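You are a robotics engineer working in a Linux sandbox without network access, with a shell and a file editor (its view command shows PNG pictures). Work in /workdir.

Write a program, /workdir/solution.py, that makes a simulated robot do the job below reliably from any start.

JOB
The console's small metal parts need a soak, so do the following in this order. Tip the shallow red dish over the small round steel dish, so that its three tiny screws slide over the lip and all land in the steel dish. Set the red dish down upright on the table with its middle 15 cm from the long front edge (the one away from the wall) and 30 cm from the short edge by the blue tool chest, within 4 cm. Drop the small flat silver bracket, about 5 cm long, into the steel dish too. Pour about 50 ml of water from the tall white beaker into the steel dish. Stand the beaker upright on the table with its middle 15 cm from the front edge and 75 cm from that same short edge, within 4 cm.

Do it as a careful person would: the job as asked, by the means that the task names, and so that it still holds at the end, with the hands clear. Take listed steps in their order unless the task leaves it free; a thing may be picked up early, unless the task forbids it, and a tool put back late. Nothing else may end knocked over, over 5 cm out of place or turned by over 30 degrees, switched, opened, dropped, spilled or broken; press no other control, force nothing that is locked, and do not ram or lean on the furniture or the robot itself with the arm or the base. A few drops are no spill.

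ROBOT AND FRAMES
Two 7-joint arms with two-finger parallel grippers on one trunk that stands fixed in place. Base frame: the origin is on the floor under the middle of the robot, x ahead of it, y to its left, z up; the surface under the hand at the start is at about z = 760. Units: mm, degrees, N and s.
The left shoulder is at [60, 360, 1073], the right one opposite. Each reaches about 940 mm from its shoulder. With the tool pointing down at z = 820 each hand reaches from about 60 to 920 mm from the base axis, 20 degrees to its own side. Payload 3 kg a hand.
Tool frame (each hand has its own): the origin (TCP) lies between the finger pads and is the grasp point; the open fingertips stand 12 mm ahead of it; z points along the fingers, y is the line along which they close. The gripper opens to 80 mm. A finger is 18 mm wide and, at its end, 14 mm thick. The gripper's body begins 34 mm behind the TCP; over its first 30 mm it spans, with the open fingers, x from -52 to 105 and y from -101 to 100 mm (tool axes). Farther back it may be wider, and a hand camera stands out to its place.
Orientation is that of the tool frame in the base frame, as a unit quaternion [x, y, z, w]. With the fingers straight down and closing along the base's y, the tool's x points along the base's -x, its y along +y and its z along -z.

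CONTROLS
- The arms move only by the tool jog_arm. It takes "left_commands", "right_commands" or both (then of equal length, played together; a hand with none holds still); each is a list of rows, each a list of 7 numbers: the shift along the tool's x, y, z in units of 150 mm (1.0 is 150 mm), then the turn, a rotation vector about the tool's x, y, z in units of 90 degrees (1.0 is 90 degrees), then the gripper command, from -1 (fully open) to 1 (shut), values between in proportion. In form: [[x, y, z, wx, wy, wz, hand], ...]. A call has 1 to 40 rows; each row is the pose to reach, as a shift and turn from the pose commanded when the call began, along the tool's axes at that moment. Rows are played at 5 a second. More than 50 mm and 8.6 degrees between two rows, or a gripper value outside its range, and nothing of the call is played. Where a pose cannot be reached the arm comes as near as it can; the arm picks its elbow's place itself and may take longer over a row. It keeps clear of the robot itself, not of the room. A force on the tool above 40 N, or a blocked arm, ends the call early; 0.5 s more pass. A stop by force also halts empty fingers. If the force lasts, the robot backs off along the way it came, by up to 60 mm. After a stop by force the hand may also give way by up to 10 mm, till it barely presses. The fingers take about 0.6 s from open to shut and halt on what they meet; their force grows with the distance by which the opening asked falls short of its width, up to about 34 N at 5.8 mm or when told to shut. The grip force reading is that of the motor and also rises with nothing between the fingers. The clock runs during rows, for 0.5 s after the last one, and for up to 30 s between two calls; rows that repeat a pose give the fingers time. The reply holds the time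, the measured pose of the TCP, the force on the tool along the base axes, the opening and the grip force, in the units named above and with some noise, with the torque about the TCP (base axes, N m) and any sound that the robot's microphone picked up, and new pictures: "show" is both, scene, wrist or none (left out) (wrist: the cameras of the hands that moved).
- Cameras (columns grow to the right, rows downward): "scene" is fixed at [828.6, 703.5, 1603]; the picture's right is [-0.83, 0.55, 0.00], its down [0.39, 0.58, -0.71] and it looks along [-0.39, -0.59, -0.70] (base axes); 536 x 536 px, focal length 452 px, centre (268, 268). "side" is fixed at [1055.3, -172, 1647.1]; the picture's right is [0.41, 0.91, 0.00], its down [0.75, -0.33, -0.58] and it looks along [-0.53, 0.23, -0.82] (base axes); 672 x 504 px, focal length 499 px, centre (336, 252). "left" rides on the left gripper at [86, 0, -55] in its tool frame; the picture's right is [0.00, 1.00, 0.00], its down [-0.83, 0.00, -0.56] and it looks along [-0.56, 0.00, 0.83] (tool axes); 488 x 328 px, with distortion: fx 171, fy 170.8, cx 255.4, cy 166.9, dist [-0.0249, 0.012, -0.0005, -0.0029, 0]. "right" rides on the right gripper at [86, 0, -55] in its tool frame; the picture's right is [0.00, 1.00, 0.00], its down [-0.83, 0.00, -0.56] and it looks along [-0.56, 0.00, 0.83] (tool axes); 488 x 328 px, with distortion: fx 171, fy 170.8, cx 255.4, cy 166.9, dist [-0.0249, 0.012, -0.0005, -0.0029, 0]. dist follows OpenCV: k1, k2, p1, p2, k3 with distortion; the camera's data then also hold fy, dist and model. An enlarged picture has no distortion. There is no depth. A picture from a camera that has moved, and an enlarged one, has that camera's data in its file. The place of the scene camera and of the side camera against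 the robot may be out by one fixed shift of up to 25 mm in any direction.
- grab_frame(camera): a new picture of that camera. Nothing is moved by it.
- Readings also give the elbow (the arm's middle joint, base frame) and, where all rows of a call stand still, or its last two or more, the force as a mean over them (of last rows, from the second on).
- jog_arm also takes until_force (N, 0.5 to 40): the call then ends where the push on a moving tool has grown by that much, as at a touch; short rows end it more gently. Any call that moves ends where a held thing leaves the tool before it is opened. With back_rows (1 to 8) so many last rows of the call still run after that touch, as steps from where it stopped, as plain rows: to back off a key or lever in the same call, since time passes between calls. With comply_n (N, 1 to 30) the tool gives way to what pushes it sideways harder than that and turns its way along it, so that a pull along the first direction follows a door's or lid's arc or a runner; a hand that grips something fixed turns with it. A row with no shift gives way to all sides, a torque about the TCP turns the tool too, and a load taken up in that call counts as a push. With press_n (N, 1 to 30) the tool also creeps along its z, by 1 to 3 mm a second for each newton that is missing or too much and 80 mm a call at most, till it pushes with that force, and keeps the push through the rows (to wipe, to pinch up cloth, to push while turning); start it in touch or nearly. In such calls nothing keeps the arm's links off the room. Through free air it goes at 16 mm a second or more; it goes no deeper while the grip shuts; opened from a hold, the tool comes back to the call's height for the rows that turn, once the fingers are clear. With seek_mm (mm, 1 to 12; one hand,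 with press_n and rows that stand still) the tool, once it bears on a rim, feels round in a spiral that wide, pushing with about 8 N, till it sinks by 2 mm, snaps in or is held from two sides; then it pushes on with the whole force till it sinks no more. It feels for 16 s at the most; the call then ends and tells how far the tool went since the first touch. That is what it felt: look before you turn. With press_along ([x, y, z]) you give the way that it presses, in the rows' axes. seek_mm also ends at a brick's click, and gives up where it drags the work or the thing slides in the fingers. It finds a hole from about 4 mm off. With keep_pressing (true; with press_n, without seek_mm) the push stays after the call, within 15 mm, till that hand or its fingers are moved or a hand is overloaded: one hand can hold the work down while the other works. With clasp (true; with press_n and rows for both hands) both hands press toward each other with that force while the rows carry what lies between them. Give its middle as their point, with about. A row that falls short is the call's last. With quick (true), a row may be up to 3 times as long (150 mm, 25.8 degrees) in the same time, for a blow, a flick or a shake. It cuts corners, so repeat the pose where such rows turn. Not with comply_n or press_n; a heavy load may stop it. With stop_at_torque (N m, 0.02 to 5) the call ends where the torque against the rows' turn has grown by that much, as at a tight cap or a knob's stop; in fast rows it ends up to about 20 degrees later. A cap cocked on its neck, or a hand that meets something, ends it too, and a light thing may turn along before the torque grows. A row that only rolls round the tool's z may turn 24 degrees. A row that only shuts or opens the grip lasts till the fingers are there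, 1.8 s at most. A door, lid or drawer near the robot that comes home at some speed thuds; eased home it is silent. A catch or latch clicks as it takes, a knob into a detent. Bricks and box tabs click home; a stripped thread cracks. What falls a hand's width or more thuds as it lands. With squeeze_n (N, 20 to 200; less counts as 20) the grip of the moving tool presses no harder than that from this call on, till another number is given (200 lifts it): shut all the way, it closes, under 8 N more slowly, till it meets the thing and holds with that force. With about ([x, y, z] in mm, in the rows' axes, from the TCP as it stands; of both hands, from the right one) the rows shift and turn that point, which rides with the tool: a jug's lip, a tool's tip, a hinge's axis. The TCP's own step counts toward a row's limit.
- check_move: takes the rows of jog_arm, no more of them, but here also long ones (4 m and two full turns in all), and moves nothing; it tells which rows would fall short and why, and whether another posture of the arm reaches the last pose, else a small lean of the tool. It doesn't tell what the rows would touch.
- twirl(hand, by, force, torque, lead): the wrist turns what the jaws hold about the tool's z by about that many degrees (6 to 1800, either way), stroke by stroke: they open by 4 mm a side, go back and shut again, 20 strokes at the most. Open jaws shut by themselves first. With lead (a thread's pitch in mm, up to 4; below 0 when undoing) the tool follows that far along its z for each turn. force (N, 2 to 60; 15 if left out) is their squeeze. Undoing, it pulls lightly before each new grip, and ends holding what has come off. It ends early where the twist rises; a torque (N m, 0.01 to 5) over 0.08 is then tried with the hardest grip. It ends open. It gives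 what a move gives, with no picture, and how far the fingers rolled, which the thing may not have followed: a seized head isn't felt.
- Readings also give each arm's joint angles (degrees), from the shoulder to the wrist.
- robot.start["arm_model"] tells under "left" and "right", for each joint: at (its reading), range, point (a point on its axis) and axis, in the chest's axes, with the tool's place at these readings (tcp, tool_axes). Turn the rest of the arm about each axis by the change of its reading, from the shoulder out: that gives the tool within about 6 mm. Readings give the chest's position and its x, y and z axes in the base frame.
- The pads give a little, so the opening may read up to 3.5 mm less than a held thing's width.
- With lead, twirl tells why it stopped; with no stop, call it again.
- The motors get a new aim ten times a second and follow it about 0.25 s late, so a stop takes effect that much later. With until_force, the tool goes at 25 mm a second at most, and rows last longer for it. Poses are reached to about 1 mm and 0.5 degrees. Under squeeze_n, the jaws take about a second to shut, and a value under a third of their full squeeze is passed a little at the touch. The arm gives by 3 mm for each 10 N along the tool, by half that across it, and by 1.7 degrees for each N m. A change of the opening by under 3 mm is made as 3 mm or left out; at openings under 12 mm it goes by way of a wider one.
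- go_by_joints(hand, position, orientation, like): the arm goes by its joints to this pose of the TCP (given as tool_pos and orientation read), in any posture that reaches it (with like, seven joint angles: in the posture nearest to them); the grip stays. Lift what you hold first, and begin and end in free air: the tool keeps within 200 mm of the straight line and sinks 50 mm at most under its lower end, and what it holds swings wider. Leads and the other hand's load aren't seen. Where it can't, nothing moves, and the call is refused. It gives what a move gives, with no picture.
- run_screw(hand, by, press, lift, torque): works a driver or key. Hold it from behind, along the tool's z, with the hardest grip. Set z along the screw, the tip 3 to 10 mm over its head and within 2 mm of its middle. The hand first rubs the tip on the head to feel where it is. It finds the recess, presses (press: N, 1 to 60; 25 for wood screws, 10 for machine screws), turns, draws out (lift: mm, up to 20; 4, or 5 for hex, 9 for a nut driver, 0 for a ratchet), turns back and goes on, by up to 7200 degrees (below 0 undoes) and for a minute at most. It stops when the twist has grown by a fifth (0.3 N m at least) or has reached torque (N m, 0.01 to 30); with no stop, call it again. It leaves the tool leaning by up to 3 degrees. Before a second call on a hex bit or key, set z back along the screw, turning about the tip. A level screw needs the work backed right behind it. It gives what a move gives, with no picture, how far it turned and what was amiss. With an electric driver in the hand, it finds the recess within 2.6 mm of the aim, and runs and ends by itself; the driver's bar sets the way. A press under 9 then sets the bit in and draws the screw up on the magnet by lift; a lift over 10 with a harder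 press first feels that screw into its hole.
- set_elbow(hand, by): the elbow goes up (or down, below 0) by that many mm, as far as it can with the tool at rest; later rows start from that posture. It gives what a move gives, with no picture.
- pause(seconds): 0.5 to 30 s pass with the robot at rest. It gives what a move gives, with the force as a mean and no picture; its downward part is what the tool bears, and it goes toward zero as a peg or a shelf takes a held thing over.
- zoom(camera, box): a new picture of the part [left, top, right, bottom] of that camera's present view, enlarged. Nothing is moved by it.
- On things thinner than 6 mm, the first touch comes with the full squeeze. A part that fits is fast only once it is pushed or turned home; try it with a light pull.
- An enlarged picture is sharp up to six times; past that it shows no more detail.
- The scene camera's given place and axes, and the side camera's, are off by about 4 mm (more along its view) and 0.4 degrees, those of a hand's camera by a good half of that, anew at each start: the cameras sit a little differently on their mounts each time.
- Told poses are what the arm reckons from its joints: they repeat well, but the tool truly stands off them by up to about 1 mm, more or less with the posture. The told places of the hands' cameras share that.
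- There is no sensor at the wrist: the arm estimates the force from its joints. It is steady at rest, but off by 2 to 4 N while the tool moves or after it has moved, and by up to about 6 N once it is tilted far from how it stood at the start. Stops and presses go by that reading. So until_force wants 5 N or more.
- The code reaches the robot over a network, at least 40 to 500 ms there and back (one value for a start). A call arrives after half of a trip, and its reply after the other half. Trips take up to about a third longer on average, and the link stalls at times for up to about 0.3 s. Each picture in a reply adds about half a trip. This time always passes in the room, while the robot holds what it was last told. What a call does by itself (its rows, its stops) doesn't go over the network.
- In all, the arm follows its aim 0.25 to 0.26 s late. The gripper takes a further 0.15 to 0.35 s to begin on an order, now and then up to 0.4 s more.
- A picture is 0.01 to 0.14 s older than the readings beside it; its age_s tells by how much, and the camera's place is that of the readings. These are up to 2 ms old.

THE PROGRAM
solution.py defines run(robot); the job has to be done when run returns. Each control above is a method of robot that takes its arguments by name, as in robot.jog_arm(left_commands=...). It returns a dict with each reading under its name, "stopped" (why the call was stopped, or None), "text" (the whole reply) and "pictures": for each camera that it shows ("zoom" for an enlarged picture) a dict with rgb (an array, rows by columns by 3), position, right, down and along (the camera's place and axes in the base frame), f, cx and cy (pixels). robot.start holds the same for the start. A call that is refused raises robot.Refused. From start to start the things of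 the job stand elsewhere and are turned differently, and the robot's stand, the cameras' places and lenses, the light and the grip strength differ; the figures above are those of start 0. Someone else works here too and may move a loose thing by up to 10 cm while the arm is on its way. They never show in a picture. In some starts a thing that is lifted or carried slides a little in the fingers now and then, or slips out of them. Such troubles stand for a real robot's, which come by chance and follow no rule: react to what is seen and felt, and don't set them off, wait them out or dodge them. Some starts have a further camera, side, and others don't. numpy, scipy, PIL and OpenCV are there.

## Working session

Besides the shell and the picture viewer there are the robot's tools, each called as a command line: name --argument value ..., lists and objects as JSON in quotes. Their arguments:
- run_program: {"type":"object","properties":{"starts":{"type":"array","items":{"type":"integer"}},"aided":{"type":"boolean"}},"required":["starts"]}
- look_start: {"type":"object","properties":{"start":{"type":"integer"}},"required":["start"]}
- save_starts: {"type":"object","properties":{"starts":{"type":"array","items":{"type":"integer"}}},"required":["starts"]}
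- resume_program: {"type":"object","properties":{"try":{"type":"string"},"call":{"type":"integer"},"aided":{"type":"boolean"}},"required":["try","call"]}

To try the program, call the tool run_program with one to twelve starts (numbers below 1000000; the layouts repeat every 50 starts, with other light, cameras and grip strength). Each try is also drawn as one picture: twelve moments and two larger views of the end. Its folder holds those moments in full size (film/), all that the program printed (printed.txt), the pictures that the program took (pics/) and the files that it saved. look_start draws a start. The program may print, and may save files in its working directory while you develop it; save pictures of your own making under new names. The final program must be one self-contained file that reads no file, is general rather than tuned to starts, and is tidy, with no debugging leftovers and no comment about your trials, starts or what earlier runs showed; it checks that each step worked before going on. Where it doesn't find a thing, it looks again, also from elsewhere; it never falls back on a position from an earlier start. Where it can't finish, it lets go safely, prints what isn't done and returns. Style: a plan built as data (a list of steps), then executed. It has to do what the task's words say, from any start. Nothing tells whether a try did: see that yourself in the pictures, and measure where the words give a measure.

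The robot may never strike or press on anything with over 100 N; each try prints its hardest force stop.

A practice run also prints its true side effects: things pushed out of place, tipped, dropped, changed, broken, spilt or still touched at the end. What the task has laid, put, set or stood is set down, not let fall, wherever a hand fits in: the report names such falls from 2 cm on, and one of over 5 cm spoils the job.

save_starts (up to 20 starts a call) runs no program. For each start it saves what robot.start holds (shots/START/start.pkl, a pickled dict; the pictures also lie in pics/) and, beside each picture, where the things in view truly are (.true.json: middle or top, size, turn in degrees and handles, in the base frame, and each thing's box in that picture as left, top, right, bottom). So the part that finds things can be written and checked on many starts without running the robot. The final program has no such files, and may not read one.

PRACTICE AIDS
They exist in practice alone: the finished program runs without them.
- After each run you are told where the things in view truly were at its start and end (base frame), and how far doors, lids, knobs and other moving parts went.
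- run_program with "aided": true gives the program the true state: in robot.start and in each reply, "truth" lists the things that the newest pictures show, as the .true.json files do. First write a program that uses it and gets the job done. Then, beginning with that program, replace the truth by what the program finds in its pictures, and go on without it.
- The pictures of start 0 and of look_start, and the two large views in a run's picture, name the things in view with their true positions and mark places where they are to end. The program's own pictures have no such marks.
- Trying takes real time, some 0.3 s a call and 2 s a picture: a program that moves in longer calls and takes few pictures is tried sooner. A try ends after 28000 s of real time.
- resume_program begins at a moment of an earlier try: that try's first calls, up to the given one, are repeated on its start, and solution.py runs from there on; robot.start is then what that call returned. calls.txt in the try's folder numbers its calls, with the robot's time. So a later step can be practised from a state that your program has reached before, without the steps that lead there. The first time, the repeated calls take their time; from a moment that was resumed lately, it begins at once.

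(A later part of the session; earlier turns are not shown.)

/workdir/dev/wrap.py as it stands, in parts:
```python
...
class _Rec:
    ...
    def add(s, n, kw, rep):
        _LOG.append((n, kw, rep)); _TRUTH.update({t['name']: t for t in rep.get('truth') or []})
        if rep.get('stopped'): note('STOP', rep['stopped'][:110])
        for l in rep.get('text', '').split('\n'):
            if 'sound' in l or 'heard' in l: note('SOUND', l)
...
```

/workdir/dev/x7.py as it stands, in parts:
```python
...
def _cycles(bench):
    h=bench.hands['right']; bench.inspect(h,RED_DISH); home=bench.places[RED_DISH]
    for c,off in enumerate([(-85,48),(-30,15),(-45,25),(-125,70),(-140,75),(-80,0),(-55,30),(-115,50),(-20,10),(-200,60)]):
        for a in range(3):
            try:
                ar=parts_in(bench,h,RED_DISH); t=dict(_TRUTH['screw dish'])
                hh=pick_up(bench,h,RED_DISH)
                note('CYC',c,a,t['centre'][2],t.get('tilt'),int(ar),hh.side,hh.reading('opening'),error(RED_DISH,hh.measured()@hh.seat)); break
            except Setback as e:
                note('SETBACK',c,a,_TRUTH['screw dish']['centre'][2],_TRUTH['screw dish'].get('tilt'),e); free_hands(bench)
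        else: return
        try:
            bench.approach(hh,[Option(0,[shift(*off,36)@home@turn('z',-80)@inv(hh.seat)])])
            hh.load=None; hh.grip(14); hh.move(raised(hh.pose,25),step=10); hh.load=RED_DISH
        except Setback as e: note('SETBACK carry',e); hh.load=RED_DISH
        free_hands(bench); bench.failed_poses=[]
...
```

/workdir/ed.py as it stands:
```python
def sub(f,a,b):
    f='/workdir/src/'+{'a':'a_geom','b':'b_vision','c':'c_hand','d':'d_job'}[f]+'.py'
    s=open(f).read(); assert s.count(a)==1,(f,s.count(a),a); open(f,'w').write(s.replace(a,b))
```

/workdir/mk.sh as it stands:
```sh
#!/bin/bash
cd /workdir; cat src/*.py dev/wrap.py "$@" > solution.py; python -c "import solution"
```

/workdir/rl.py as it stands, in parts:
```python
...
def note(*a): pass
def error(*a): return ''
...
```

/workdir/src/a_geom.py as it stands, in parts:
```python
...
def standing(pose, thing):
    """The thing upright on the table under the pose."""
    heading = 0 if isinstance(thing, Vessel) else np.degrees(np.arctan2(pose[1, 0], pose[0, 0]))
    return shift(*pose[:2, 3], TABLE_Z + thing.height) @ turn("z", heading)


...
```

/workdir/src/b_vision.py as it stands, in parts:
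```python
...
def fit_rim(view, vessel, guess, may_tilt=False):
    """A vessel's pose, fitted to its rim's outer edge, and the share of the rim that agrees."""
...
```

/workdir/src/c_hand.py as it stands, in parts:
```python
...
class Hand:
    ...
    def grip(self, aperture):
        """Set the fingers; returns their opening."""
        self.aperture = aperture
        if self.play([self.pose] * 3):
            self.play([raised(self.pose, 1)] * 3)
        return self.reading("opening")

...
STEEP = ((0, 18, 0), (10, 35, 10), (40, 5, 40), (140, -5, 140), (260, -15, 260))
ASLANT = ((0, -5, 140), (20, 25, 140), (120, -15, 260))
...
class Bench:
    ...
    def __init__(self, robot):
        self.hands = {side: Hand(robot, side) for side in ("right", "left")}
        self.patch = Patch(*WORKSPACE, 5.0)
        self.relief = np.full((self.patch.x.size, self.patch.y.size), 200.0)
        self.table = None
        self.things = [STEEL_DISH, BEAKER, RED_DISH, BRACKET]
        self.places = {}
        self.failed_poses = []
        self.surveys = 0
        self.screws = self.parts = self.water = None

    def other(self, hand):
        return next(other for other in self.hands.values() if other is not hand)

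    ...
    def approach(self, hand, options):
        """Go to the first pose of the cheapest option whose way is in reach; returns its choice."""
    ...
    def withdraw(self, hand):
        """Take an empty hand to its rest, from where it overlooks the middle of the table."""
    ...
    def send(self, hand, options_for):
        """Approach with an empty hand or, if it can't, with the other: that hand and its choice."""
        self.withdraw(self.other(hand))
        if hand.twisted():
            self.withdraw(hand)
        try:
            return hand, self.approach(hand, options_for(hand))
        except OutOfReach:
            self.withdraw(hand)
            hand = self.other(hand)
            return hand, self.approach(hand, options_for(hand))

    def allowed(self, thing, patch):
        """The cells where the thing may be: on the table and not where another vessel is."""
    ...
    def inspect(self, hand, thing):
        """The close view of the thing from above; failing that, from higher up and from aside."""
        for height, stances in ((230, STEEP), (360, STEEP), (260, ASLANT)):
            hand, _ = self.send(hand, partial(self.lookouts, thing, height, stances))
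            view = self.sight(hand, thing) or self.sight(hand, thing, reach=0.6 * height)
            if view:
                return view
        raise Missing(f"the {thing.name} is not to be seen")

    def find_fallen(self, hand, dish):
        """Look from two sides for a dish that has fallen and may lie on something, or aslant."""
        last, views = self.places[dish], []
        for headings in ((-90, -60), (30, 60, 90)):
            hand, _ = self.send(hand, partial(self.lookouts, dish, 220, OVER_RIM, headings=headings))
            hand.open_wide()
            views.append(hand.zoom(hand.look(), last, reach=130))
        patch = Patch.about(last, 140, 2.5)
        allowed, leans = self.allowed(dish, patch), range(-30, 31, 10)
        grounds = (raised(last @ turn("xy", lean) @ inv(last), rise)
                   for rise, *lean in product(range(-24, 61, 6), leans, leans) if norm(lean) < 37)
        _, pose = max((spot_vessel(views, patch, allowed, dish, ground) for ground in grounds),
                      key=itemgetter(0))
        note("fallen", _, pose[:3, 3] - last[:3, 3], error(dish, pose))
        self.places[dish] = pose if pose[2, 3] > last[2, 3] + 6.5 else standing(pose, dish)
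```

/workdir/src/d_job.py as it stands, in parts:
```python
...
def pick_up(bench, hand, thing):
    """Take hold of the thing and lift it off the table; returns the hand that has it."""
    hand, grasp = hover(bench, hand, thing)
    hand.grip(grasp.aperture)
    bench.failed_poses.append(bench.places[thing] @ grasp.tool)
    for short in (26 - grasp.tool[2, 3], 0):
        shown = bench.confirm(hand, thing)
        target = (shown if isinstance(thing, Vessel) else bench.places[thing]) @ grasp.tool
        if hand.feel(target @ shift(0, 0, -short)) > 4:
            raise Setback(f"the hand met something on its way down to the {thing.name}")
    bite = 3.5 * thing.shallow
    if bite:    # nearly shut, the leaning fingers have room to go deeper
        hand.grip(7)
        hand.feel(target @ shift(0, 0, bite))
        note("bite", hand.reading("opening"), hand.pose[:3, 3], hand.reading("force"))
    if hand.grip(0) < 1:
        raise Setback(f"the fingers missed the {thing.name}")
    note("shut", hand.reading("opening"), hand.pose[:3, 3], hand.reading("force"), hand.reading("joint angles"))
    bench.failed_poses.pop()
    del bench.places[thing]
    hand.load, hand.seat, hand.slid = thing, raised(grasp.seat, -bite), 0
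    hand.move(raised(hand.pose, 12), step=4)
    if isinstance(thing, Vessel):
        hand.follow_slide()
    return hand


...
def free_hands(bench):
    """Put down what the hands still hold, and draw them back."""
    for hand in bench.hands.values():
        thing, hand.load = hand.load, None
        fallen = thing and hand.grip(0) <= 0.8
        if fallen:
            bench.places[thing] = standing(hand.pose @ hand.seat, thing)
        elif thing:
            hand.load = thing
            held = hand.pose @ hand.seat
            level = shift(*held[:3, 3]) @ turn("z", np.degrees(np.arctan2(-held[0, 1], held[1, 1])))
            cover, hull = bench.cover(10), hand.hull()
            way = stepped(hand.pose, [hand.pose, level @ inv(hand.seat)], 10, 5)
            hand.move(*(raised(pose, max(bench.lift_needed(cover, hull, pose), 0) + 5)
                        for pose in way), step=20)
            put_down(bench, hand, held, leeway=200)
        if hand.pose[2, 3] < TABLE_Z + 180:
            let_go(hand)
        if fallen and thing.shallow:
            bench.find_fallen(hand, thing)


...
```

```bash
cd /workdir && cat src/a_geom.py src/b_vision.py
```

```text
"""Put the console's screws and bracket into the steel dish and add 50 ml of water.

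The job is the list PLAN at the end of this file. Lengths are in mm, angles in
degrees, and poses are 4 x 4 matrices in the robot's base frame.
"""
import re
from collections import namedtuple
from contextlib import suppress
from dataclasses import dataclass
from functools import partial
from itertools import product
from operator import attrgetter, itemgetter

import cv2
import numpy as np
from numpy.lib.stride_tricks import sliding_window_view
from numpy.linalg import inv, norm
from scipy import ndimage, optimize
from scipy.spatial.transform import Rotation

TABLE_Z = 760.0


class Setback(Exception):
    """A step did not work this time and may be tried again."""


class OutOfReach(Setback):
    """A hand has no way to where it is wanted."""


class Missing(Setback):
    """A thing is nowhere near where it was last seen."""


# ---------------------------------------------------------------- geometry

def shift(x, y, z):
    pose = np.eye(4)
    pose[:3, 3] = x, y, z
    return pose


def turn(axis, angle):
    pose = np.eye(4)
    pose[:3, :3] = Rotation.from_euler(axis, angle, degrees=True).as_matrix()
    return pose


DOWN = turn("y", 180)


def raised(pose, by):
    return shift(0, 0, by) @ pose


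def at_height(pose, z):
    return raised(pose, z - pose[2, 3])


def moved(pose, points):
    return np.asarray(points, float) @ pose[:3, :3].T + pose[:3, 3]


def xyz(x, y, z):
    return np.stack(np.broadcast_arrays(x, y, z), axis=-1).astype(float)


def around(radius, angle, z=0.0):
    return xyz(radius * np.cos(np.radians(angle)), radius * np.sin(np.radians(angle)), z)


def rotation_between(a, b):
    """The rotation vector that turns pose a into pose b, in a's axes."""
    return Rotation.from_matrix(a[:3, :3].T @ b[:3, :3]).as_rotvec(degrees=True)


def apart(a, b):
    """Distance and angle between two poses."""
    return norm(a[:3, 3] - b[:3, 3]), norm(rotation_between(a, b))


def blend(a, b, share):
    pose = shift(*(a[:3, 3] + share * (b[:3, 3] - a[:3, 3])))
    part = Rotation.from_rotvec(share * rotation_between(a, b), degrees=True)
    pose[:3, :3] = a[:3, :3] @ part.as_matrix()
    return pose


def stepped(start, poses, step, swing):
    """The way from start through the poses, in steps of at most step mm and swing degrees."""
    way = []
    for a, b in zip([start, *poses], poses):
        distance, angle = apart(a, b)
        count = max(1, int(np.ceil(max(distance / step, angle / swing))))
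        way += [blend(a, b, (k + 1) / count) for k in range(count)]
    return way


def standing(pose, thing):
    """The thing upright on the table under the pose."""
    heading = 0 if isinstance(thing, Vessel) else np.degrees(np.arctan2(pose[1, 0], pose[0, 0]))
    return shift(*pose[:2, 3], TABLE_Z + thing.height) @ turn("z", heading)


def gap(a, b):
    """The level distance between two poses."""
    return norm(a[:2, 3] - b[:2, 3])


def tilt_of(pose):
    return np.degrees(np.arccos(np.clip(pose[2, 2], -1, 1)))


def box_points(*spans):
    """Points on the faces of a box, given by its spans along x, y and z."""
    axes = [np.linspace(low, high, 2 + int((high - low) / 12)) for low, high in spans]
    points = np.array(list(product(*axes)))
    return points[(points[..., None] == spans).any(axis=(1, 2))]


# ---------------------------------------------------------------- the things

@dataclass(frozen=True)
class Vessel:
    """A round vessel. Its frame lies in the middle of its rim, with z up."""
    name: str
    colour: str
    radius: float
    foot_radius: float
    height: float
    wall: float

    @property
    def flare(self):
        return np.degrees(np.arctan2(self.radius - self.foot_radius, self.height))

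    @property
    def deep(self):
        return self.height > self.radius

    @property
    def shallow(self):
        return not self.deep

    def outer(self, depth):
        return self.radius - (self.radius - self.foot_radius) * depth / self.height

    def inner(self, depth):
        return self.outer(depth) - self.wall

    def outline(self):
        depth = np.linspace(0, self.height, 3 + int(self.height / 10))[:, None]
        return around(self.outer(depth), np.arange(0, 360, 15), -depth).reshape(-1, 3)

    def volume(self, level, tilt=0.0):
        """Millilitres under a surface that meets the wall's low side level mm under the rim."""
        depth = np.linspace(level, self.height - self.wall, 500)
        radius = self.inner(depth)
        chord = self.inner(level) - (depth - level) / max(np.tan(np.radians(tilt)), 1e-9)
        half = np.arccos(np.clip(chord / radius, -1, 1))
        area = radius ** 2 * (half - np.sin(2 * half) / 2)
        return area.mean() * (depth[-1] - depth[0]) / 1000

    def brim_tilt(self, millilitres):
        """The tilt at which so much water just reaches the lip."""
        tilts = np.arange(88, 0, -0.5)
        return np.interp(millilitres, [self.volume(0, tilt) for tilt in tilts], tilts)


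@dataclass(frozen=True)
class Plate:
    """A small flat part. Its frame lies in the middle of its top, with x along it."""
    name: str
    length: float
    width: float
    height: float
    shallow = False

    def outline(self):
        x, y = self.length / 2, self.width / 2
        return box_points((-x, x), (-y, y), (-self.height, 0))


RED_DISH = Vessel("red dish", "red", radius=42, foot_radius=34.3, height=19, wall=1.6)
STEEL_DISH = Vessel("steel dish", "grey", radius=45, foot_radius=42, height=35, wall=1)
BEAKER = Vessel("beaker", "grey", radius=48, foot_radius=44.3, height=130, wall=2.2)
BRACKET = Plate("bracket", length=44, width=14, height=10)


# ---------------------------------------------------------------- pictures

def ramp(value, low, high):
    return np.clip((value - low) / (high - low), 0, 1)


class View:
    """A picture that is read at points in space.

    Its layers hold, per pixel, the tone (log red/green, log green/blue, log green, each
    less that of the table top, which is about brown) and how far the pixel is table, grey or red.
    """

    def __init__(self, picture, tool, opening, brown):
        self.camera, self.tool, self.opening = picture, tool, opening
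        self.eye = np.array(picture["position"], float)
        self.axes = np.array([picture[axis] for axis in ("right", "down", "along")], float)
        self.size = np.array(picture["rgb"].shape[1::-1])
        logs = np.log(cv2.GaussianBlur(np.float32(picture["rgb"]), (0, 0), 0.6) + 8)
        tone = np.dstack([logs[..., 0] - logs[..., 1], logs[..., 1] - logs[..., 2], logs[..., 1]])
        brownish = (abs(tone - brown) < [0.12, 0.15, 0.5]).all(axis=-1)
        self.brown = np.median(tone[brownish], axis=0) if brownish.mean() > 0.1 else brown
        tone -= self.brown
        redder, yellower, lighter = tone.transpose(2, 0, 1)
        table = (abs(redder) < 0.12) & (abs(yellower) < 0.12) & (redder + yellower > -0.17)
        self.layers = {
            "tone": tone,
            "marks": np.tanh((tone - 0.8 * cv2.GaussianBlur(tone, (0, 0), 3)) * np.float32([4, 4, 3])),
            "table": np.float32(table & (lighter > -0.65) & (lighter < 0.55)),
            "grey": ramp(-redder - yellower, 0.15, 0.35) * ramp(redder, -0.6, -0.45)
            * ramp(-redder, 0.02, 0.12),
            "red": ramp(redder - yellower, 0.1, 0.35) * ramp(redder, -0.15, 0.05),
        }

    def corrected(self, offset):
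        """This view, with its camera moved by an offset in the tool frame."""
        self.eye = self.camera["position"] + self.tool[:3, :3] @ offset
        return self

    def pixels(self, points):
        camera = self.camera
        local = (np.asarray(points, float) - self.eye) @ self.axes.T
        depth = np.maximum(local[..., 2], 1.0)
        x, y = local[..., 0] / depth, local[..., 1] / depth
        if camera.get("dist") is not None:
            k1, k2, p1, p2, k3 = camera["dist"]
            r2 = x * x + y * y
            gain = 1 + r2 * (k1 + r2 * (k2 + r2 * k3))
            x, y = (x * gain + 2 * p1 * x * y + p2 * (r2 + 2 * x * x),
                    y * gain + p1 * (r2 + 2 * y * y) + 2 * p2 * x * y)
        return np.stack([camera["cx"] + camera["f"] * x,
                         camera["cy"] + camera.get("fy", camera["f"]) * y], axis=-1)

    def behind_hand(self, points):
        """Which points the camera's own fingers and gripper body hide."""
        hidden = np.zeros(points.shape[:-1], bool)
        eye = moved(inv(self.tool), self.eye)
        rays = moved(inv(self.tool), points) - eye
        for face in (10, -10):
            share = (face - eye[0]) / np.minimum(rays[..., 0], -1e-6)
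            y, z = eye[1] + share * rays[..., 1], eye[2] + share * rays[..., 2]
            beside = abs(y) - self.opening / 2
            finger = (z < 16) & (beside > -3) & (beside < 18 + 14 * ramp(-z, 0, 20))
            hidden |= (share < 1) & (finger | (z < -31 - face / 5))
        return hidden

    def blank_out(self, points):
        """Take the outline of the points out of sight."""
        outline = cv2.convexHull(np.int32(np.clip(self.pixels(points), -5000, 5000)))
        inside = cv2.fillConvexPoly(np.zeros(self.size[::-1], np.uint8), outline, 1) > 0
        for layer in self.layers.values():
            layer[inside] = np.nan

    def read(self, layer, points):
        """A layer's values at a 2-d array of points; NaN where a point is not in sight."""
        where = self.pixels(points)
        lost = ((where < 1) | (where > self.size - 1)).any(axis=-1) | self.behind_hand(points)
        where = np.float32(np.clip(where, 0, self.size) - 0.5)
        values = cv2.remap(self.layers[layer], where[..., 0], where[..., 1], cv2.INTER_LINEAR)
        values[lost] = np.nan
        return values


class Patch:
    """A level rectangle of the room, in square cells."""

    def __init__(self, low, high, cell):
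        self.cell = cell
        self.x = np.arange(low[0], high[0], cell)[:, None]
        self.y = np.arange(low[1], high[1], cell)[None, :]

    @classmethod
    def about(cls, pose, reach, cell):
        return cls(pose[:2, 3] - reach, pose[:2, 3] + reach, cell)

    def points(self, z):
        return xyz(self.x, self.y, z)

    def distances(self, pose):
        return np.hypot(self.x - pose[0, 3], self.y - pose[1, 3])

    def cells(self, points):
        """Row and column of the cells nearest to the points."""
        first, last = (self.x[0, 0], self.y[0, 0]), (self.x.size - 1, self.y.size - 1)
        index = np.clip(np.rint((points[..., :2] - first) / self.cell), 0, last).astype(int)
        return index[..., 0], index[..., 1]

    def offsets(self, reach):
        """The x and y of the cells of a kernel that reaches so far from its middle."""
        count = int(reach / self.cell) + 1
        return np.mgrid[-count:count + 1, -count:count + 1] * self.cell

    def peak(self, score):
        row, column = np.unravel_index(np.argmax(score), score.shape)
        return score[row, column], self.x[row, 0], self.y[0, column]


WORKSPACE = ((100, -800), (1050, 800))
CONTRAST = (3, 3, 1)    # how much a step in each part of the tone counts as an edge


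def correlate(image, kernel):
    return cv2.filter2D(np.float32(np.nan_to_num(image)), -1, np.float32(kernel),
                        borderType=cv2.BORDER_CONSTANT)


def row_means(values):
    """The mean of each row where it is in sight; rows that are hardly in sight count for less."""
    return np.nansum(values, axis=1) / np.maximum(np.isfinite(values).sum(axis=1), 15)


def mean_over(image, mask):
    return correlate(image, mask / mask.sum())


# ---------------------------------------------------------------- finding things

def find_edge(views, angles, span):
    """The table's edge whose inward normal has one of the angles: score, angle and offset.

    The edge is a sharp line behind which lies a wide stretch of table top without such lines.
    """
    offsets = np.arange(-900, 700, 2.0)
    found = []
    for angle in angles:
        points = moved(turn("z", angle), xyz(offsets[:, None], np.arange(*span, 10), TABLE_Z))
        tone = np.hstack([view.read("tone", points) for view in views]) * CONTRAST
        tone = ndimage.gaussian_filter1d(tone, 2, axis=1, truncate=2)
        step = norm(np.roll(tone, 2, axis=0) - np.roll(tone, -2, axis=0), axis=-1)
        sharp = row_means(ramp(step, 0.08, 0.25))
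        table = row_means(np.hstack([view.read("table", points) for view in views]))
        lines, top = sliding_window_view([sharp[8:], table[8:]], 90, axis=1)
        score = ndimage.gaussian_filter1d(sharp, 1.2)[:len(top)] * top.mean(axis=1) - lines.max(axis=1)
        found.append((score.max(), angle, offsets[score.argmax()]))
        stash("edge", (angle, offsets[:len(top)], score))
    return max(found)


def find_table(views):
    """The frame of the table's front right corner: x away from the front edge, y to the left."""
    from_right = sorted(views, key=lambda view: view.eye[1])
    front_score, angle, front = find_edge(from_right[1::3], np.arange(-12, 12.1, 0.25), (-450, 500))
    side_score, _, side = find_edge(from_right[:2], [angle + 90], (-front - 280, -front - 30))
    if min(front_score, side_score) < 0.35:
        raise Setback("the table's edges are not to be seen")
    return turn("z", angle) @ shift(front, side, TABLE_Z)


def best_views(scores):
    """The mean of the three best views' scores in each cell."""
    return np.sort(scores, axis=0)[-3:].mean(axis=0)


def spot_vessel(views, patch, allowed, vessel, ground=shift(0, 0, 0)):
    """Where a round rim of the vessel's size, height and colour shows best: score and pose.

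    ground moves the table top to the plane on which the vessel is taken to stand.
    """
    x, y = patch.offsets(vessel.radius + 14)
    radius, bearing = np.hypot(x, y), np.arctan2(y, x)
    rim = np.exp(-((radius - vessel.radius) / 2.5) ** 2)
    rim /= rim.sum()
    outside = abs(radius - vessel.radius - 9) < 4
    points = moved(ground, patch.points(TABLE_Z + vessel.height))
    scores = []
    for view in views:
        tone = view.read("tone", points) * CONTRAST
        dx, dy = np.gradient(tone, patch.cell, axis=(0, 1))
        energy = (dx * dx + dy * dy).sum(axis=-1) + 0.04 ** 2
        roundness = (correlate((dx * dx - dy * dy).sum(axis=-1) / energy, rim * np.cos(2 * bearing))
                     + correlate((2 * dx * dy).sum(axis=-1) / energy, rim * np.sin(2 * bearing)))
        colour = view.read(vessel.colour, points)
        filled = mean_over(colour, radius < vessel.radius - 2) - 0.7 * mean_over(colour, outside)
        found = np.maximum(roundness, 0) * np.maximum(filled, 0)
        scores.append((found + 3 * ndimage.maximum_filter(found, 3)) / 4)
    best, x, y = patch.peak(best_views(scores) * allowed)
    return best, ground @ shift(x, y, TABLE_Z + vessel.height)


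def spot_plate(views, patch, allowed, plate, fine=False):
    """Where a silvery strip of the plate's size lies: score and pose.

    A coarse search also asks for bare table round the strip. A fine one, in a single view,
    allows for the upright ends, which make the strip look longer.
    """
    x, y = patch.offsets(plate.length / 2 + 20)
    points = patch.points(TABLE_Z + 1)
    ray = points.mean(axis=(0, 1)) - views[0].eye
    overhang = fine * ray * (plate.height - 1) / -ray[2]
    layers = []
    for view in views:
        redder, yellower, lighter = view.read("tone", points).transpose(2, 0, 1)
        shade = np.minimum(ndimage.gaussian_filter(np.nan_to_num(lighter), 10 / patch.cell), 0)
        shaded = (lighter < -0.45) & (abs(redder + 0.06) < 0.18) & (abs(yellower + 0.06) < 0.2)
        bare = np.nan_to_num(np.maximum(view.read("table", points), shaded), nan=0.8)
        layers.append((view.read("grey", points) * ramp(lighter - shade, -0.25, 0.15), bare))
    found = []
    for angle in range(0, 180, 2 if fine else 15):
        extra = overhang @ around(0.5, angle)
        local = moved(shift(-extra, 0, 0) @ turn("z", -angle), xyz(x, y, 0))
        along, across = abs(local[..., 0]) - abs(extra), abs(local[..., 1])
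        beyond = np.maximum(along - plate.length / 2, across - plate.width / 2)
        strip = ramp(-beyond, -patch.cell / 2, patch.cell / 2)
        ends = along >= plate.length / 4
        scores = []
        for silver, bare in layers:
            inside = np.sqrt(abs(mean_over(silver, strip * ends) * mean_over(silver, strip * ~ends)))
            beside = mean_over(silver, (beyond < 6) * (1 - strip))
            alone = 1 if fine else mean_over(bare, abs(beyond - 9) < 3) ** 3
            scores.append(np.maximum(inside - beside, 0) * alone)
        found.append((*patch.peak(best_views(scores) * allowed), angle))
    best, x, y, angle = max(found)
    return best, shift(x, y, TABLE_Z + plate.height) @ turn("z", angle)


def fit_rim(view, vessel, guess, may_tilt=False):
    """A vessel's pose, fitted to its rim's outer edge, and the share of the rim that agrees."""
    angles, values = np.arange(0, 360, 2.0), np.zeros(5 if may_tilt else 3)
    contrast = {RED_DISH: (1, -0.5, 0), STEEL_DISH: (-1, -1, 0), BEAKER: (-1, -1, 1)}[vessel]

    def posed(x, y, z, roll=0, pitch=0):
        return guess @ shift(x, y, z) @ turn("xy", (roll, pitch))

    def misfit(values):
        normal, middle = posed(*values)[:3, 2:].T
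        hits = view.eye + rays * ((middle - view.eye) @ normal / (rays @ normal))[:, None]
        return norm(hits - middle, axis=1) - vessel.radius

    for span in (10, 6, 3, 1.5):
        radii, cell = np.linspace(vessel.radius - span, vessel.radius + span, 61, retstep=True)
        ring = moved(posed(*values), around(radii[:, None], angles))
        signal = view.read("tone", ring) @ contrast
        seen = np.flatnonzero(np.isfinite(signal).all(axis=0))
        if len(seen) < len(angles) / 4:
            return guess, 0.0
        rise = ndimage.gaussian_filter1d(signal[:, seen], 0.4 / cell, axis=0, order=1)
        rays = ring[rise.argmin(axis=0), seen] - view.eye
        values = optimize.least_squares(misfit, values, loss="cauchy", f_scale=span / 6).x
    return posed(*values), np.mean(abs(misfit(values)) < 0.5)


def rim_slide(view, vessel, seat, direction):
    """How far along a direction the rim of a held vessel shows off its seat, in the tool frame."""
    slides = np.arange(-4, 0.15 * vessel.height + 14, 0.5)
    rings = around(vessel.inner(0) + np.array([[-0.8], [0.8]]), np.arange(0, 360, 3))
    scores = []
    for aside, swing in product(range(-3, 4), range(-6, 7, 3)):
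        held = moved(shift(aside, 0, 0) @ turn("y", swing) @ seat, rings)
        inner, outer = (view.read("tone", moved(view.tool, ring + slides[:, None, None] * direction))
                        for ring in held)
        scores.append(row_means(np.sqrt(norm((inner - outer) * CONTRAST, axis=-1))))
    return slides[np.max(scores, axis=0).argmax()]


def parts_area(view, vessel, pose):
    """The square millimetres of a dish's smooth floor that show the fine detail of parts."""
    patch = Patch.about(shift(0, 0, 0), vessel.radius, 0.4)
    x, y, floor = patch.x, patch.y, moved(pose, patch.points(2 - vessel.height))
    radius = np.maximum(np.hypot(x, y), patch.cell)
    light = np.nan_to_num(view.read("tone", floor)[..., 2])
    detail = ndimage.gaussian_filter(light, 1) - ndimage.gaussian_filter(light, 4)
    dx, dy = np.gradient(detail, patch.cell)
    along_wall = abs(dx * y - dy * x) / radius
    edges = np.where(radius > 0.68 * vessel.foot_radius, along_wall, np.hypot(dx, dy))
    edges *= radius < vessel.inner(vessel.height)
    return (ndimage.gaussian_filter(edges, 2.5) > 0.04).sum() * patch.cell ** 2


def water_level(view, vessel, pose):
    """How far under the rim the water's dark, bluish line begins on the far wall, or None."""
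    away = moved(inv(pose), view.eye)
    angles = np.degrees(np.arctan2(-away[1], -away[0])) + np.arange(-60, 61)
    depths, cell = np.linspace(8, vessel.height - 12, 1000, retstep=True)
    wall = around(vessel.inner(depths[:, None]), angles, -depths[:, None])
    tone = view.read("tone", moved(pose, wall))
    mouth = away + (wall - away) * (away[2] / (away[2] + depths))[:, None, None]
    tone[norm(mouth, axis=-1) > vessel.inner(0) - 3] = np.nan
    dip = ndimage.gaussian_filter1d(tone @ (2, 1, 1), 0.8 / cell, axis=0, order=2, truncate=6)
    line = np.tanh(10 * np.nan_to_num(dip) / cell ** 2).mean(axis=1)
    return depths[line.argmax()] - 1.3 if line.max() > 0.15 else None


def surface_points(view, neighbours):
    """Points on the clutter: along each sight line, where a neighbouring view shows the same."""
    patch = Patch(view.eye[:2] + (-120, -330), view.eye[:2] + (430, 330), 2.5)
    ground = patch.points(TABLE_Z)
    upward = (view.eye - ground) / (view.eye[2] - TABLE_Z)
    marks = view.read("marks", ground)
    rises = np.arange(0, 200, 5.0)
    costs = []
    for rise in rises:
        sides = []
        for other in neighbours:
            difference = abs(other.read("marks", ground + rise * upward) - marks)
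            difference = np.fmin(cv2.transform(difference, np.ones((1, 3))), 0.8)
            sides.append(sum(cv2.GaussianBlur(difference, (0, 0), blur) for blur in (1.5, 4)))
        costs.append(np.min(sides, axis=0) + 0.3 * np.max(sides, axis=0))
    costs = np.array(costs)
    rise = rises[costs.argmin(axis=0)]
    rival = np.where(abs(rises[:, None, None] - rise) > 15, costs, np.inf).min(axis=0)
    sure = (costs.min(axis=0) < 0.8 * rival) & (view.read("table", ground) < 0.5)
    return (ground + rise[..., None] * upward)[sure]


def measure_relief(sweeps, patch):
    """The clutter's height over the table in each cell, as at least two views find it.

    Plain things give no height. They are taken to rise until the table shows past them.
    """
    maps = []
    for views in sweeps:
        for index, view in enumerate(views):
            neighbours = views[max(index - 1, 0):index] + views[index + 1:index + 2]
            points = surface_points(view, neighbours)
            see_through = sum(other.read("table", points[None])[0] > 0.9 for other in views)
            points = points[see_through < 2]
            heights = np.zeros((patch.x.size, patch.y.size))
            np.maximum.at(heights, patch.cells(points), points[:, 2] - TABLE_Z)
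            maps.append(ndimage.grey_closing(heights, 3))
    measured = ndimage.grey_closing(ndimage.median_filter(np.sort(maps, axis=0)[-2], 3), 5)
    solid, assumed = ndimage.minimum_filter(measured, 3) < 10, 0
    for rise in range(0, 55, 5):
        table = np.array([view.read("table", patch.points(TABLE_Z + rise))
                          for views in sweeps for view in views])
        solid &= ((table > 0.9).sum(axis=0) == 0) & (np.isfinite(table).sum(axis=0) > 1)
        assumed += 5 * solid
    return np.maximum(measured, ndimage.grey_opening(ndimage.median_filter(assumed, 3), 4))
```

```bash
cd /workdir && for s in 66 67; do echo == $s; grep -h "CYC\|SETBACK\|fallen\|no way\|Error" runs/042_start$s/notes.txt | cut -c1-170; done
```

```text
== 66
[102 164s] CYC 0 0 770.00 0 299 right 3.80 err [ 0.8 -0.3  0.1] tilt 4/4
[118 188s] fallen 0.74 [ 0. -0. 18.] err [ 0.8  1.1 -1.5] tilt 0/0
[136 231s] CYC 1 0 789.00 0 355 right 3.80 err [ 0.5 -1.5 -1.9] tilt 1/0
[152 256s] fallen 0.69 [15.   2.5  0. ] err [ 1.2 -0.6 -1.5] tilt 0/4
[170 300s] CYC 2 0 771.00 4 278 right 2.60 err [ 0.4 -0.3  0.5] tilt 4/4
[186 324s] fallen 0.82 [9.4 0.  8.6] err [ 0.5  0.2 -2.3] tilt 20/24
[204 368s] CYC 3 0 781.00 24 114 right 3.50 err [-0.4 -1.6 -2.6] tilt 24/23
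[220 392s] fallen 0.77 [-4.3 -2.5  9.5] err [ 1.4  0.3 -1.7] tilt 30/27
[238 436s] CYC 4 0 782.00 27 82 right 3.50 err [ 1.3 -0.9 -2.4] tilt 30/29
[254 460s] fallen 0.76 [-4.5 -2.5 26.1] err [-1.6 -0.3  3. ] tilt 31/30
[272 501s] CYC 5 0 794.00 30 153 right 3.50 err [ 0.4 -1.  -2.1] tilt 32/33
[288 526s] fallen 0.76 [ 0.  -8.7 13. ] err [ 1.2  0.1 -0.2] tilt 30/31
[306 567s] CYC 6 0 784.00 31 193 right 4.30 err [-2.4  3.6 -1.1] tilt 33/31
[337 580s]   no way right 6
[340 598s]   no way left 0
[340 598s] SETBACK the left hand finds no clear way within its reach
== 67
[102 136s] CYC 0 0 770.00 0 292 right 3.50 err [ 0.9 -0.6 -0.2] tilt 4/4
[118 156s] fallen 0.84 [-2.5  0.  18. ] err [-0.2  0.7 -1.5] tilt 0/0
[136 193s] CYC 1 0 789.00 0 348 right 4.00 err [ 1.  -1.5 -1.9] tilt 1/1
[152 213s] fallen 0.84 [15.   2.5  0. ] err [ 0.1  1.6 -0.5] tilt 0/0
[170 253s] CYC 2 0 770.00 0 263 right 3.80 err [ 0.2 -0.9  0.7] tilt 4/4
[186 272s] fallen 0.82 [ 7.  -2.5  3.4] err [ 1.1 -1.3 -7.5] tilt 20/25
[213 307s] SETBACK 3 0 781.00 25 the red dish is no longer at its place
[233 323s] SETBACK 3 1 781.00 25 the red dish is not to be seen
[251 334s] SETBACK 3 2 781.00 25 the red dish is not to be seen
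```

```bash
cd /workdir && cp -r src src_042 && python - <<'E'
from ed import *
sub('c','''        try:
            return hand, self.approach(hand, options_for(hand))
        except OutOfReach:
            self.withdraw(hand)
            hand = self.other(hand)
            return hand, self.approach(hand, options_for(hand))
''','''        for _ in range(2):    # from where it is, then from its rest
            with suppress(OutOfReach):
                return hand, self.approach(hand, options_for(hand))
            self.withdraw(hand)
        hand = self.other(hand)
        return hand, self.approach(hand, options_for(hand))
''')
sub('c','''        self.failed_poses = []
''','''        self.fallen, self.failed_poses = set(), []
''')
sub('c','''        for height, stances in ((230, STEEP), (360, STEEP), (260, ASLANT)):
''','''        if thing in self.fallen and thing.shallow:
            self.find_fallen(hand, thing)
        for height, stances in ((230, STEEP), (360, STEEP), (260, ASLANT)):
''')
sub('c','''        last, views = self.places[dish], []
        for headings in ((-90, -60), (30, 60, 90)):
''','''        last, views = standing(self.places[dish], dish), []
        for headings in ((-90, -60, -40), (30, 60, 90)):
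''')
sub('c','''        note("fallen", _, pose[:3, 3] - last[:3, 3], error(dish, pose))
        self.places[dish] = pose if pose[2, 3] > last[2, 3] + 6.5 else standing(pose, dish)''',
'''        note("fallen", _, pose[:3, 3] - last[:3, 3], error(dish, pose))
        pose, _ = max((fit_rim(view, dish, pose, may_tilt=True) for view in views), key=itemgetter(1))
        note("fallen fit", _, pose[:3, 3] - last[:3, 3], error(dish, pose))
        self.places[dish] = pose if pose[2, 3] > last[2, 3] + 4 else standing(pose, dish)''')
sub('d','''    del bench.places[thing]
    hand.load, hand.seat''','''    bench.fallen.discard(thing)
    del bench.places[thing]
    hand.load, hand.seat''')
sub('d','''        fallen = thing and hand.grip(0) <= 0.8
        if fallen:
            bench.places[thing] = standing(hand.pose @ hand.seat, thing)
''','''        if thing and hand.grip(0) <= 0.8:
            bench.fallen.add(thing)
            bench.places[thing] = standing(hand.pose @ hand.seat, thing)
''')
sub('d','''        if fallen and thing.shallow:
            bench.find_fallen(hand, thing)
''','')
E
sed -i "s/bench.inspect(h,RED_DISH); home/bench.inspect(h,RED_DISH); home/" dev/x7.py; ./mk.sh dev/x7.py
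```

```text
(no output)
```

run_program --starts '[66,67]' --aided true

```text
start 66: the program ran to its end; ended at 835 s after 446 calls; force stops 0; side effects: none; picture: runs/043_start66/film.png
truly, at the start (base frame, mm): screw dish middle [790.0, -140.0, 770.0], turned -90.0 degrees; steel rinse dish middle [581.0, -50.0, 778.0], turned 3.0 degrees; work table middle [830.0, 300.0, 383.0], turned -90.0 degrees; drive bracket middle [664.0, 18.0, 765.0], turned -66.0 degrees; water beaker middle [444.0, 395.0, 825.0], turned 168.0 degrees; alcohol bottle cap middle [624.0, 222.0, 924.0], turned -89.0 degrees; flux bottle nozzle cap middle [630.0, 284.0, 857.0], turned -90.0 degrees; isopropyl alcohol bottle middle [624.0, 222.0, 844.0], turned -89.0 degrees; flux bottle middle [630.0, 284.0, 803.0], turned -90.0 degrees; console front cover middle [680.0, 201.0, 785.0], turned -90.0 degrees; soldering station power key middle [740.0, -222.0, 846.0], slid to -0.0 (shut 0.0, open 2.0); cooling fan rotor middle [775.0, 163.0, 813.0], turned to -0.0 degrees (shut 0.0, open 360.0); yellow jumper wire middle [818.0, 327.0, 835.0]; red jumper wire middle [822.0, 316.0, 829.0]; black jumper wire middle [824.0, 323.0, 830.0]; green jumper wire middle [816.0, 313.0, 822.0]
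truly, at the end (base frame, mm): screw dish middle [589.0, -81.0, 805.0], turned -101.0 degrees; steel rinse dish middle [578.0, -49.0, 778.0], turned 2.0 degrees; case screw middle [593.0, -100.0, 801.0], turned -58.0 degrees; case screw middle [588.0, -91.0, 801.0], turned 178.0 degrees; case screw middle [578.0, -93.0, 802.0], turned 149.0 degrees; work table middle [830.0, 300.0, 383.0], turned -90.0 degrees; drive bracket middle [664.0, 18.0, 765.0], turned -66.0 degrees; water beaker middle [444.0, 395.0, 825.0], turned 168.0 degrees; alcohol bottle cap middle [624.0, 222.0, 924.0], turned -89.0 degrees; flux bottle nozzle cap middle [630.0, 284.0, 857.0], turned -90.0 degrees; flux bottle middle [630.0, 284.0, 803.0], turned -90.0 degrees; isopropyl alcohol bottle middle [624.0, 222.0, 844.0], turned -89.0 degrees; brass wool middle [720.0, -460.0, 782.0], slid to -0.0 (shut 0.0, open 12.0)
truly, parts that move: soldering station power key slides from 0 (shut) to 2 (open) mm: -0 at the start, -0 to -0 on the way, -0 at the end; cooling fan rotor turns from 0 (shut) to 360 (open) degrees: -0 at the start, -0 to -0 on the way, -0 at the end; resistor box lid turns from 0 (shut) to 105 (open) degrees: -0 at the start, -0 to -0 on the way, -0 at the end; near box latch turns from 0 (shut) to 90 (open) degrees: -0 at the start, -0 to -0 on the way, -0 at the end; temperature dial turns from -120 (shut) to 120 (open) degrees: -120 at the start, -120 to -120 on the way, -120 at the end; brass wool slides from 0 (shut) to 12 (open) mm: -0 at the start, -0 to -0 on the way, -0 at the end; fume extractor key slides from 0 (shut) to 2 (open) mm: -0 at the start, -0 to -0 on the way, -0 at the end

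start 67: the program ran to its end; ended at 698 s after 456 calls; force stops 0; side effects: none; picture: runs/043_start67/film.png
truly, at the start (base frame, mm): screw dish middle [790.0, -140.0, 770.0], turned -90.0 degrees; steel rinse dish middle [578.0, -64.0, 778.0], turned 29.0 degrees; work table middle [830.0, 300.0, 383.0], turned -90.0 degrees; drive bracket middle [653.0, 35.0, 765.0], turned 70.0 degrees; water beaker middle [495.0, 271.0, 825.0], turned 42.0 degrees; alcohol bottle cap middle [624.0, 222.0, 924.0], turned -88.0 degrees; soldering station power key middle [740.0, -222.0, 846.0], slid to -0.0 (shut 0.0, open 2.0); temperature dial middle [782.0, -274.0, 853.0], turned to -120.0 degrees (shut -120.0, open 120.0); soldering iron lead middle [630.0, -256.0, 769.0]; flux bottle nozzle cap middle [630.0, 284.0, 857.0], turned -90.0 degrees; soldering iron middle [757.0, -365.0, 800.0], turned 0.0 degrees; isopropyl alcohol bottle middle [624.0, 222.0, 844.0], turned -88.0 degrees; soldering station middle [770.0, -250.0, 802.0], turned -90.0 degrees; soldering iron stand middle [750.0, -365.0, 783.0], turned -90.0 degrees; brass wool middle [720.0, -460.0, 782.0], slid to -0.0 (shut 0.0, open 12.0); flux bottle middle [630.0, 284.0, 803.0], turned -90.0 degrees
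truly, at the end (base frame, mm): screw dish middle [594.0, -80.0, 805.0], turned -8.0 degrees; steel rinse dish middle [569.0, -61.0, 778.0], turned 35.0 degrees; case screw middle [616.0, -68.0, 801.0], turned -54.0 degrees; case screw middle [605.0, -82.0, 802.0], turned -176.0 degrees; case screw middle [616.0, -80.0, 801.0], turned -73.0 degrees; work table middle [830.0, 300.0, 383.0], turned -90.0 degrees; drive bracket middle [653.0, 35.0, 765.0], turned 70.0 degrees; water beaker middle [495.0, 271.0, 825.0], turned 42.0 degrees; alcohol bottle cap middle [624.0, 222.0, 924.0], turned -88.0 degrees; flux bottle nozzle cap middle [630.0, 284.0, 857.0], turned -90.0 degrees; flux bottle middle [630.0, 284.0, 803.0], turned -90.0 degrees; isopropyl alcohol bottle middle [624.0, 222.0, 844.0], turned -88.0 degrees; brass wool middle [720.0, -460.0, 782.0], slid to -0.0 (shut 0.0, open 12.0)
truly, parts that move: soldering station power key slides from 0 (shut) to 2 (open) mm: -0 at the start, -0 to -0 on the way, -0 at the end; temperature dial turns from -120 (shut) to 120 (open) degrees: -120 at the start, -120 to -120 on the way, -120 at the end; brass wool slides from 0 (shut) to 12 (open) mm: -0 at the start, -0 to -0 on the way, -0 at the end; cooling fan rotor turns from 0 (shut) to 360 (open) degrees: -0 at the start, -0 to -0 on the way, -0 at the end; resistor box lid turns from 0 (shut) to 105 (open) degrees: -0 at the start, -0 to -0 on the way, -0 at the end; fume extractor key slides from 0 (shut) to 2 (open) mm: -0 at the start, -0 to -0 on the way, -0 at the end
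```

```bash
cd /workdir && for s in 66 67; do echo == $s; grep -h "CYC\|SETBACK\|fallen fit\|no way\|Error" runs/043_start$s/notes.txt | cut -c1-130; done
```

```text
== 66
[102 162s] CYC 0 0 770.00 0 293 right 4.10 err [ 0.5  0.  -0.1] tilt 4/4
[118 185s] fallen fit 0.94 [-0.8 -1.7 19.5] err [-0.  -0.2 -0. ] tilt 0/0
[136 228s] CYC 1 0 789.00 0 365 right 3.80 err [ 0.  -1.1 -2.8] tilt 2/1
[152 251s] fallen fit 0.86 [13.   2.4  0.5] err [-1.8 -1.2  0. ] tilt 1/0
[170 295s] CYC 2 0 770.00 0 217 right 4.10 err [-0.4  0.   0. ] tilt 4/4
[186 318s] fallen fit 0.86 [ 5.  -1.5 12.8] err [-1.7 -1.9  1.2] tilt 26/26
[204 364s] CYC 3 0 782.00 26 88 right 4.10 err [ 0.2 -0.4 -2.7] tilt 26/26
[220 388s] fallen fit 0.83 [-6.1 -2.8  9.9] err [ 0.1 -0.8 -1.6] tilt 27/26
[238 431s] CYC 4 0 782.00 26 153 right 4.10 err [ 0.8 -1.4 -1.9] tilt 29/29
[254 455s] fallen fit 0.62 [-7.1 -1.3 19.2] err [-2.1  0.9 -0.5] tilt 35/43
[272 498s] CYC 5 0 791.00 43 71 right 2.90 err [-0.6 -0.1 -1.8] tilt 45/44
[288 522s] fallen fit 0.97 [  0.3 -12.7  10.1] err [ 0.4 -0.6 -1.5] tilt 25/28
[304 560s] SETBACK 6 0 783.00 29 the fingers missed the red dish
[316 580s] fallen fit 0.92 [ 0.2 -3.5 10.1] err [-0.3 -1.1 -0.8] tilt 20/24
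[334 624s] CYC 6 1 781.00 24 161 right 4.30 err [ 0.6  2.7 -1. ] tilt 26/28
[338 624s]   no way right 1
[338 624s] SETBACK carry the right hand finds no clear way within its reach
[367 672s] CYC 7 0 774.00 0 145 right 2.90 err [ 1.1  0.9 -1. ] tilt 4/6
[383 697s] fallen fit 0.97 [-16.   -1.2   9.8] err [-0.2 -0.4 -1.7] tilt 26/27
[401 742s] CYC 8 0 782.00 27 141 right 4.10 err [ 1.3 -1.3 -2.3] tilt 29/28
[417 766s] fallen fit 0.85 [3.9 2.  3.7] err [-1.9 -1.9  3.2] tilt 3/0
[435 812s] CYC 9 0 770.00 0 267 right 3.80 err [ 0.8 -0.3 -0.3] tilt 4/4
== 67
[102 135s] CYC 0 0 770.00 0 280 right 4.50 err [ 0.5 -0.3  0.2] tilt 4/4
[118 154s] fallen fit 0.95 [-1.1  0.8 18.9] err [-0.9  0.2 -0.6] tilt 0/0
[136 193s] CYC 1 0 789.00 0 328 right 4.20 err [ 0.5 -1.4 -2.4] tilt 1/1
[152 212s] fallen fit 0.83 [12.3 -0.4  3.4] err [-2.4 -1.3  2.9] tilt 3/0
[170 250s] CYC 2 0 770.00 0 251 right 4.00 err [-0.1 -1.1 -0.2] tilt 4/4
[186 269s] fallen fit 0.86 [ 8.9 -2.2 12. ] err [-1.5  0.4  2.3] tilt 24/23
[204 310s] CYC 3 0 780.00 23 136 right 3.50 err [ 0.2 -0.9 -2. ] tilt 25/25
[220 330s] fallen fit 0.81 [-7.3 -1.9 10.2] err [ 0.1  0.7 -1.2] tilt 27/26
[238 367s] CYC 4 0 782.00 26 142 right 4.00 err [ 1.2 -1.7 -2.1] tilt 29/28
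[254 387s] fallen fit 0.84 [-4.4  1.2 24.5] err [-0.8  0.6  1.4] tilt 31/32
[272 424s] CYC 5 0 794.00 32 80 right 3.50 err [ 2.1  0.3 -1.2] tilt 33/41
[288 444s] fallen fit 0.92 [-3.2 -8.5 10.2] err [ 0.   0.6 -3.1] tilt 28/31
[306 482s] CYC 6 0 784.00 31 235 right 4.50 err [-3.3  3.4 -0. ] tilt 34/32
[349 494s]   no way right 9
[360 517s] fallen fit 0.93 [16.   0.3 13.5] err [-1.5  1.1  2.8] tilt 25/25
[378 559s] CYC 7 0 781.00 25 124 right 4.20 err [ 0.3 -0.7 -2.1] tilt 25/25
[394 579s] fallen fit 0.97 [-17.4  -1.2   9. ] err [-0.9 -0.  -2.6] tilt 26/26
[412 619s] CYC 8 0 782.00 26 118 right 3.80 err [ 1.1 -1.5 -2.2] tilt 28/28
[428 640s] fallen fit 0.85 [ 3.3  1.8 -0.4] err [-0.1  0.1 -0.8] tilt 3/0
[446 680s] CYC 9 0 770.00 0 272 right 4.20 err [ 0.  -0.7 -0.3] tilt 4/4
```

```bash
cd /workdir && python - <<'E'
from ed import *
sub('c','pose[2, 3] > last[2, 3] + 4 else','pose[2, 3] > last[2, 3] + 6 else')
E
./mk.sh
```

```text
(no output)
```

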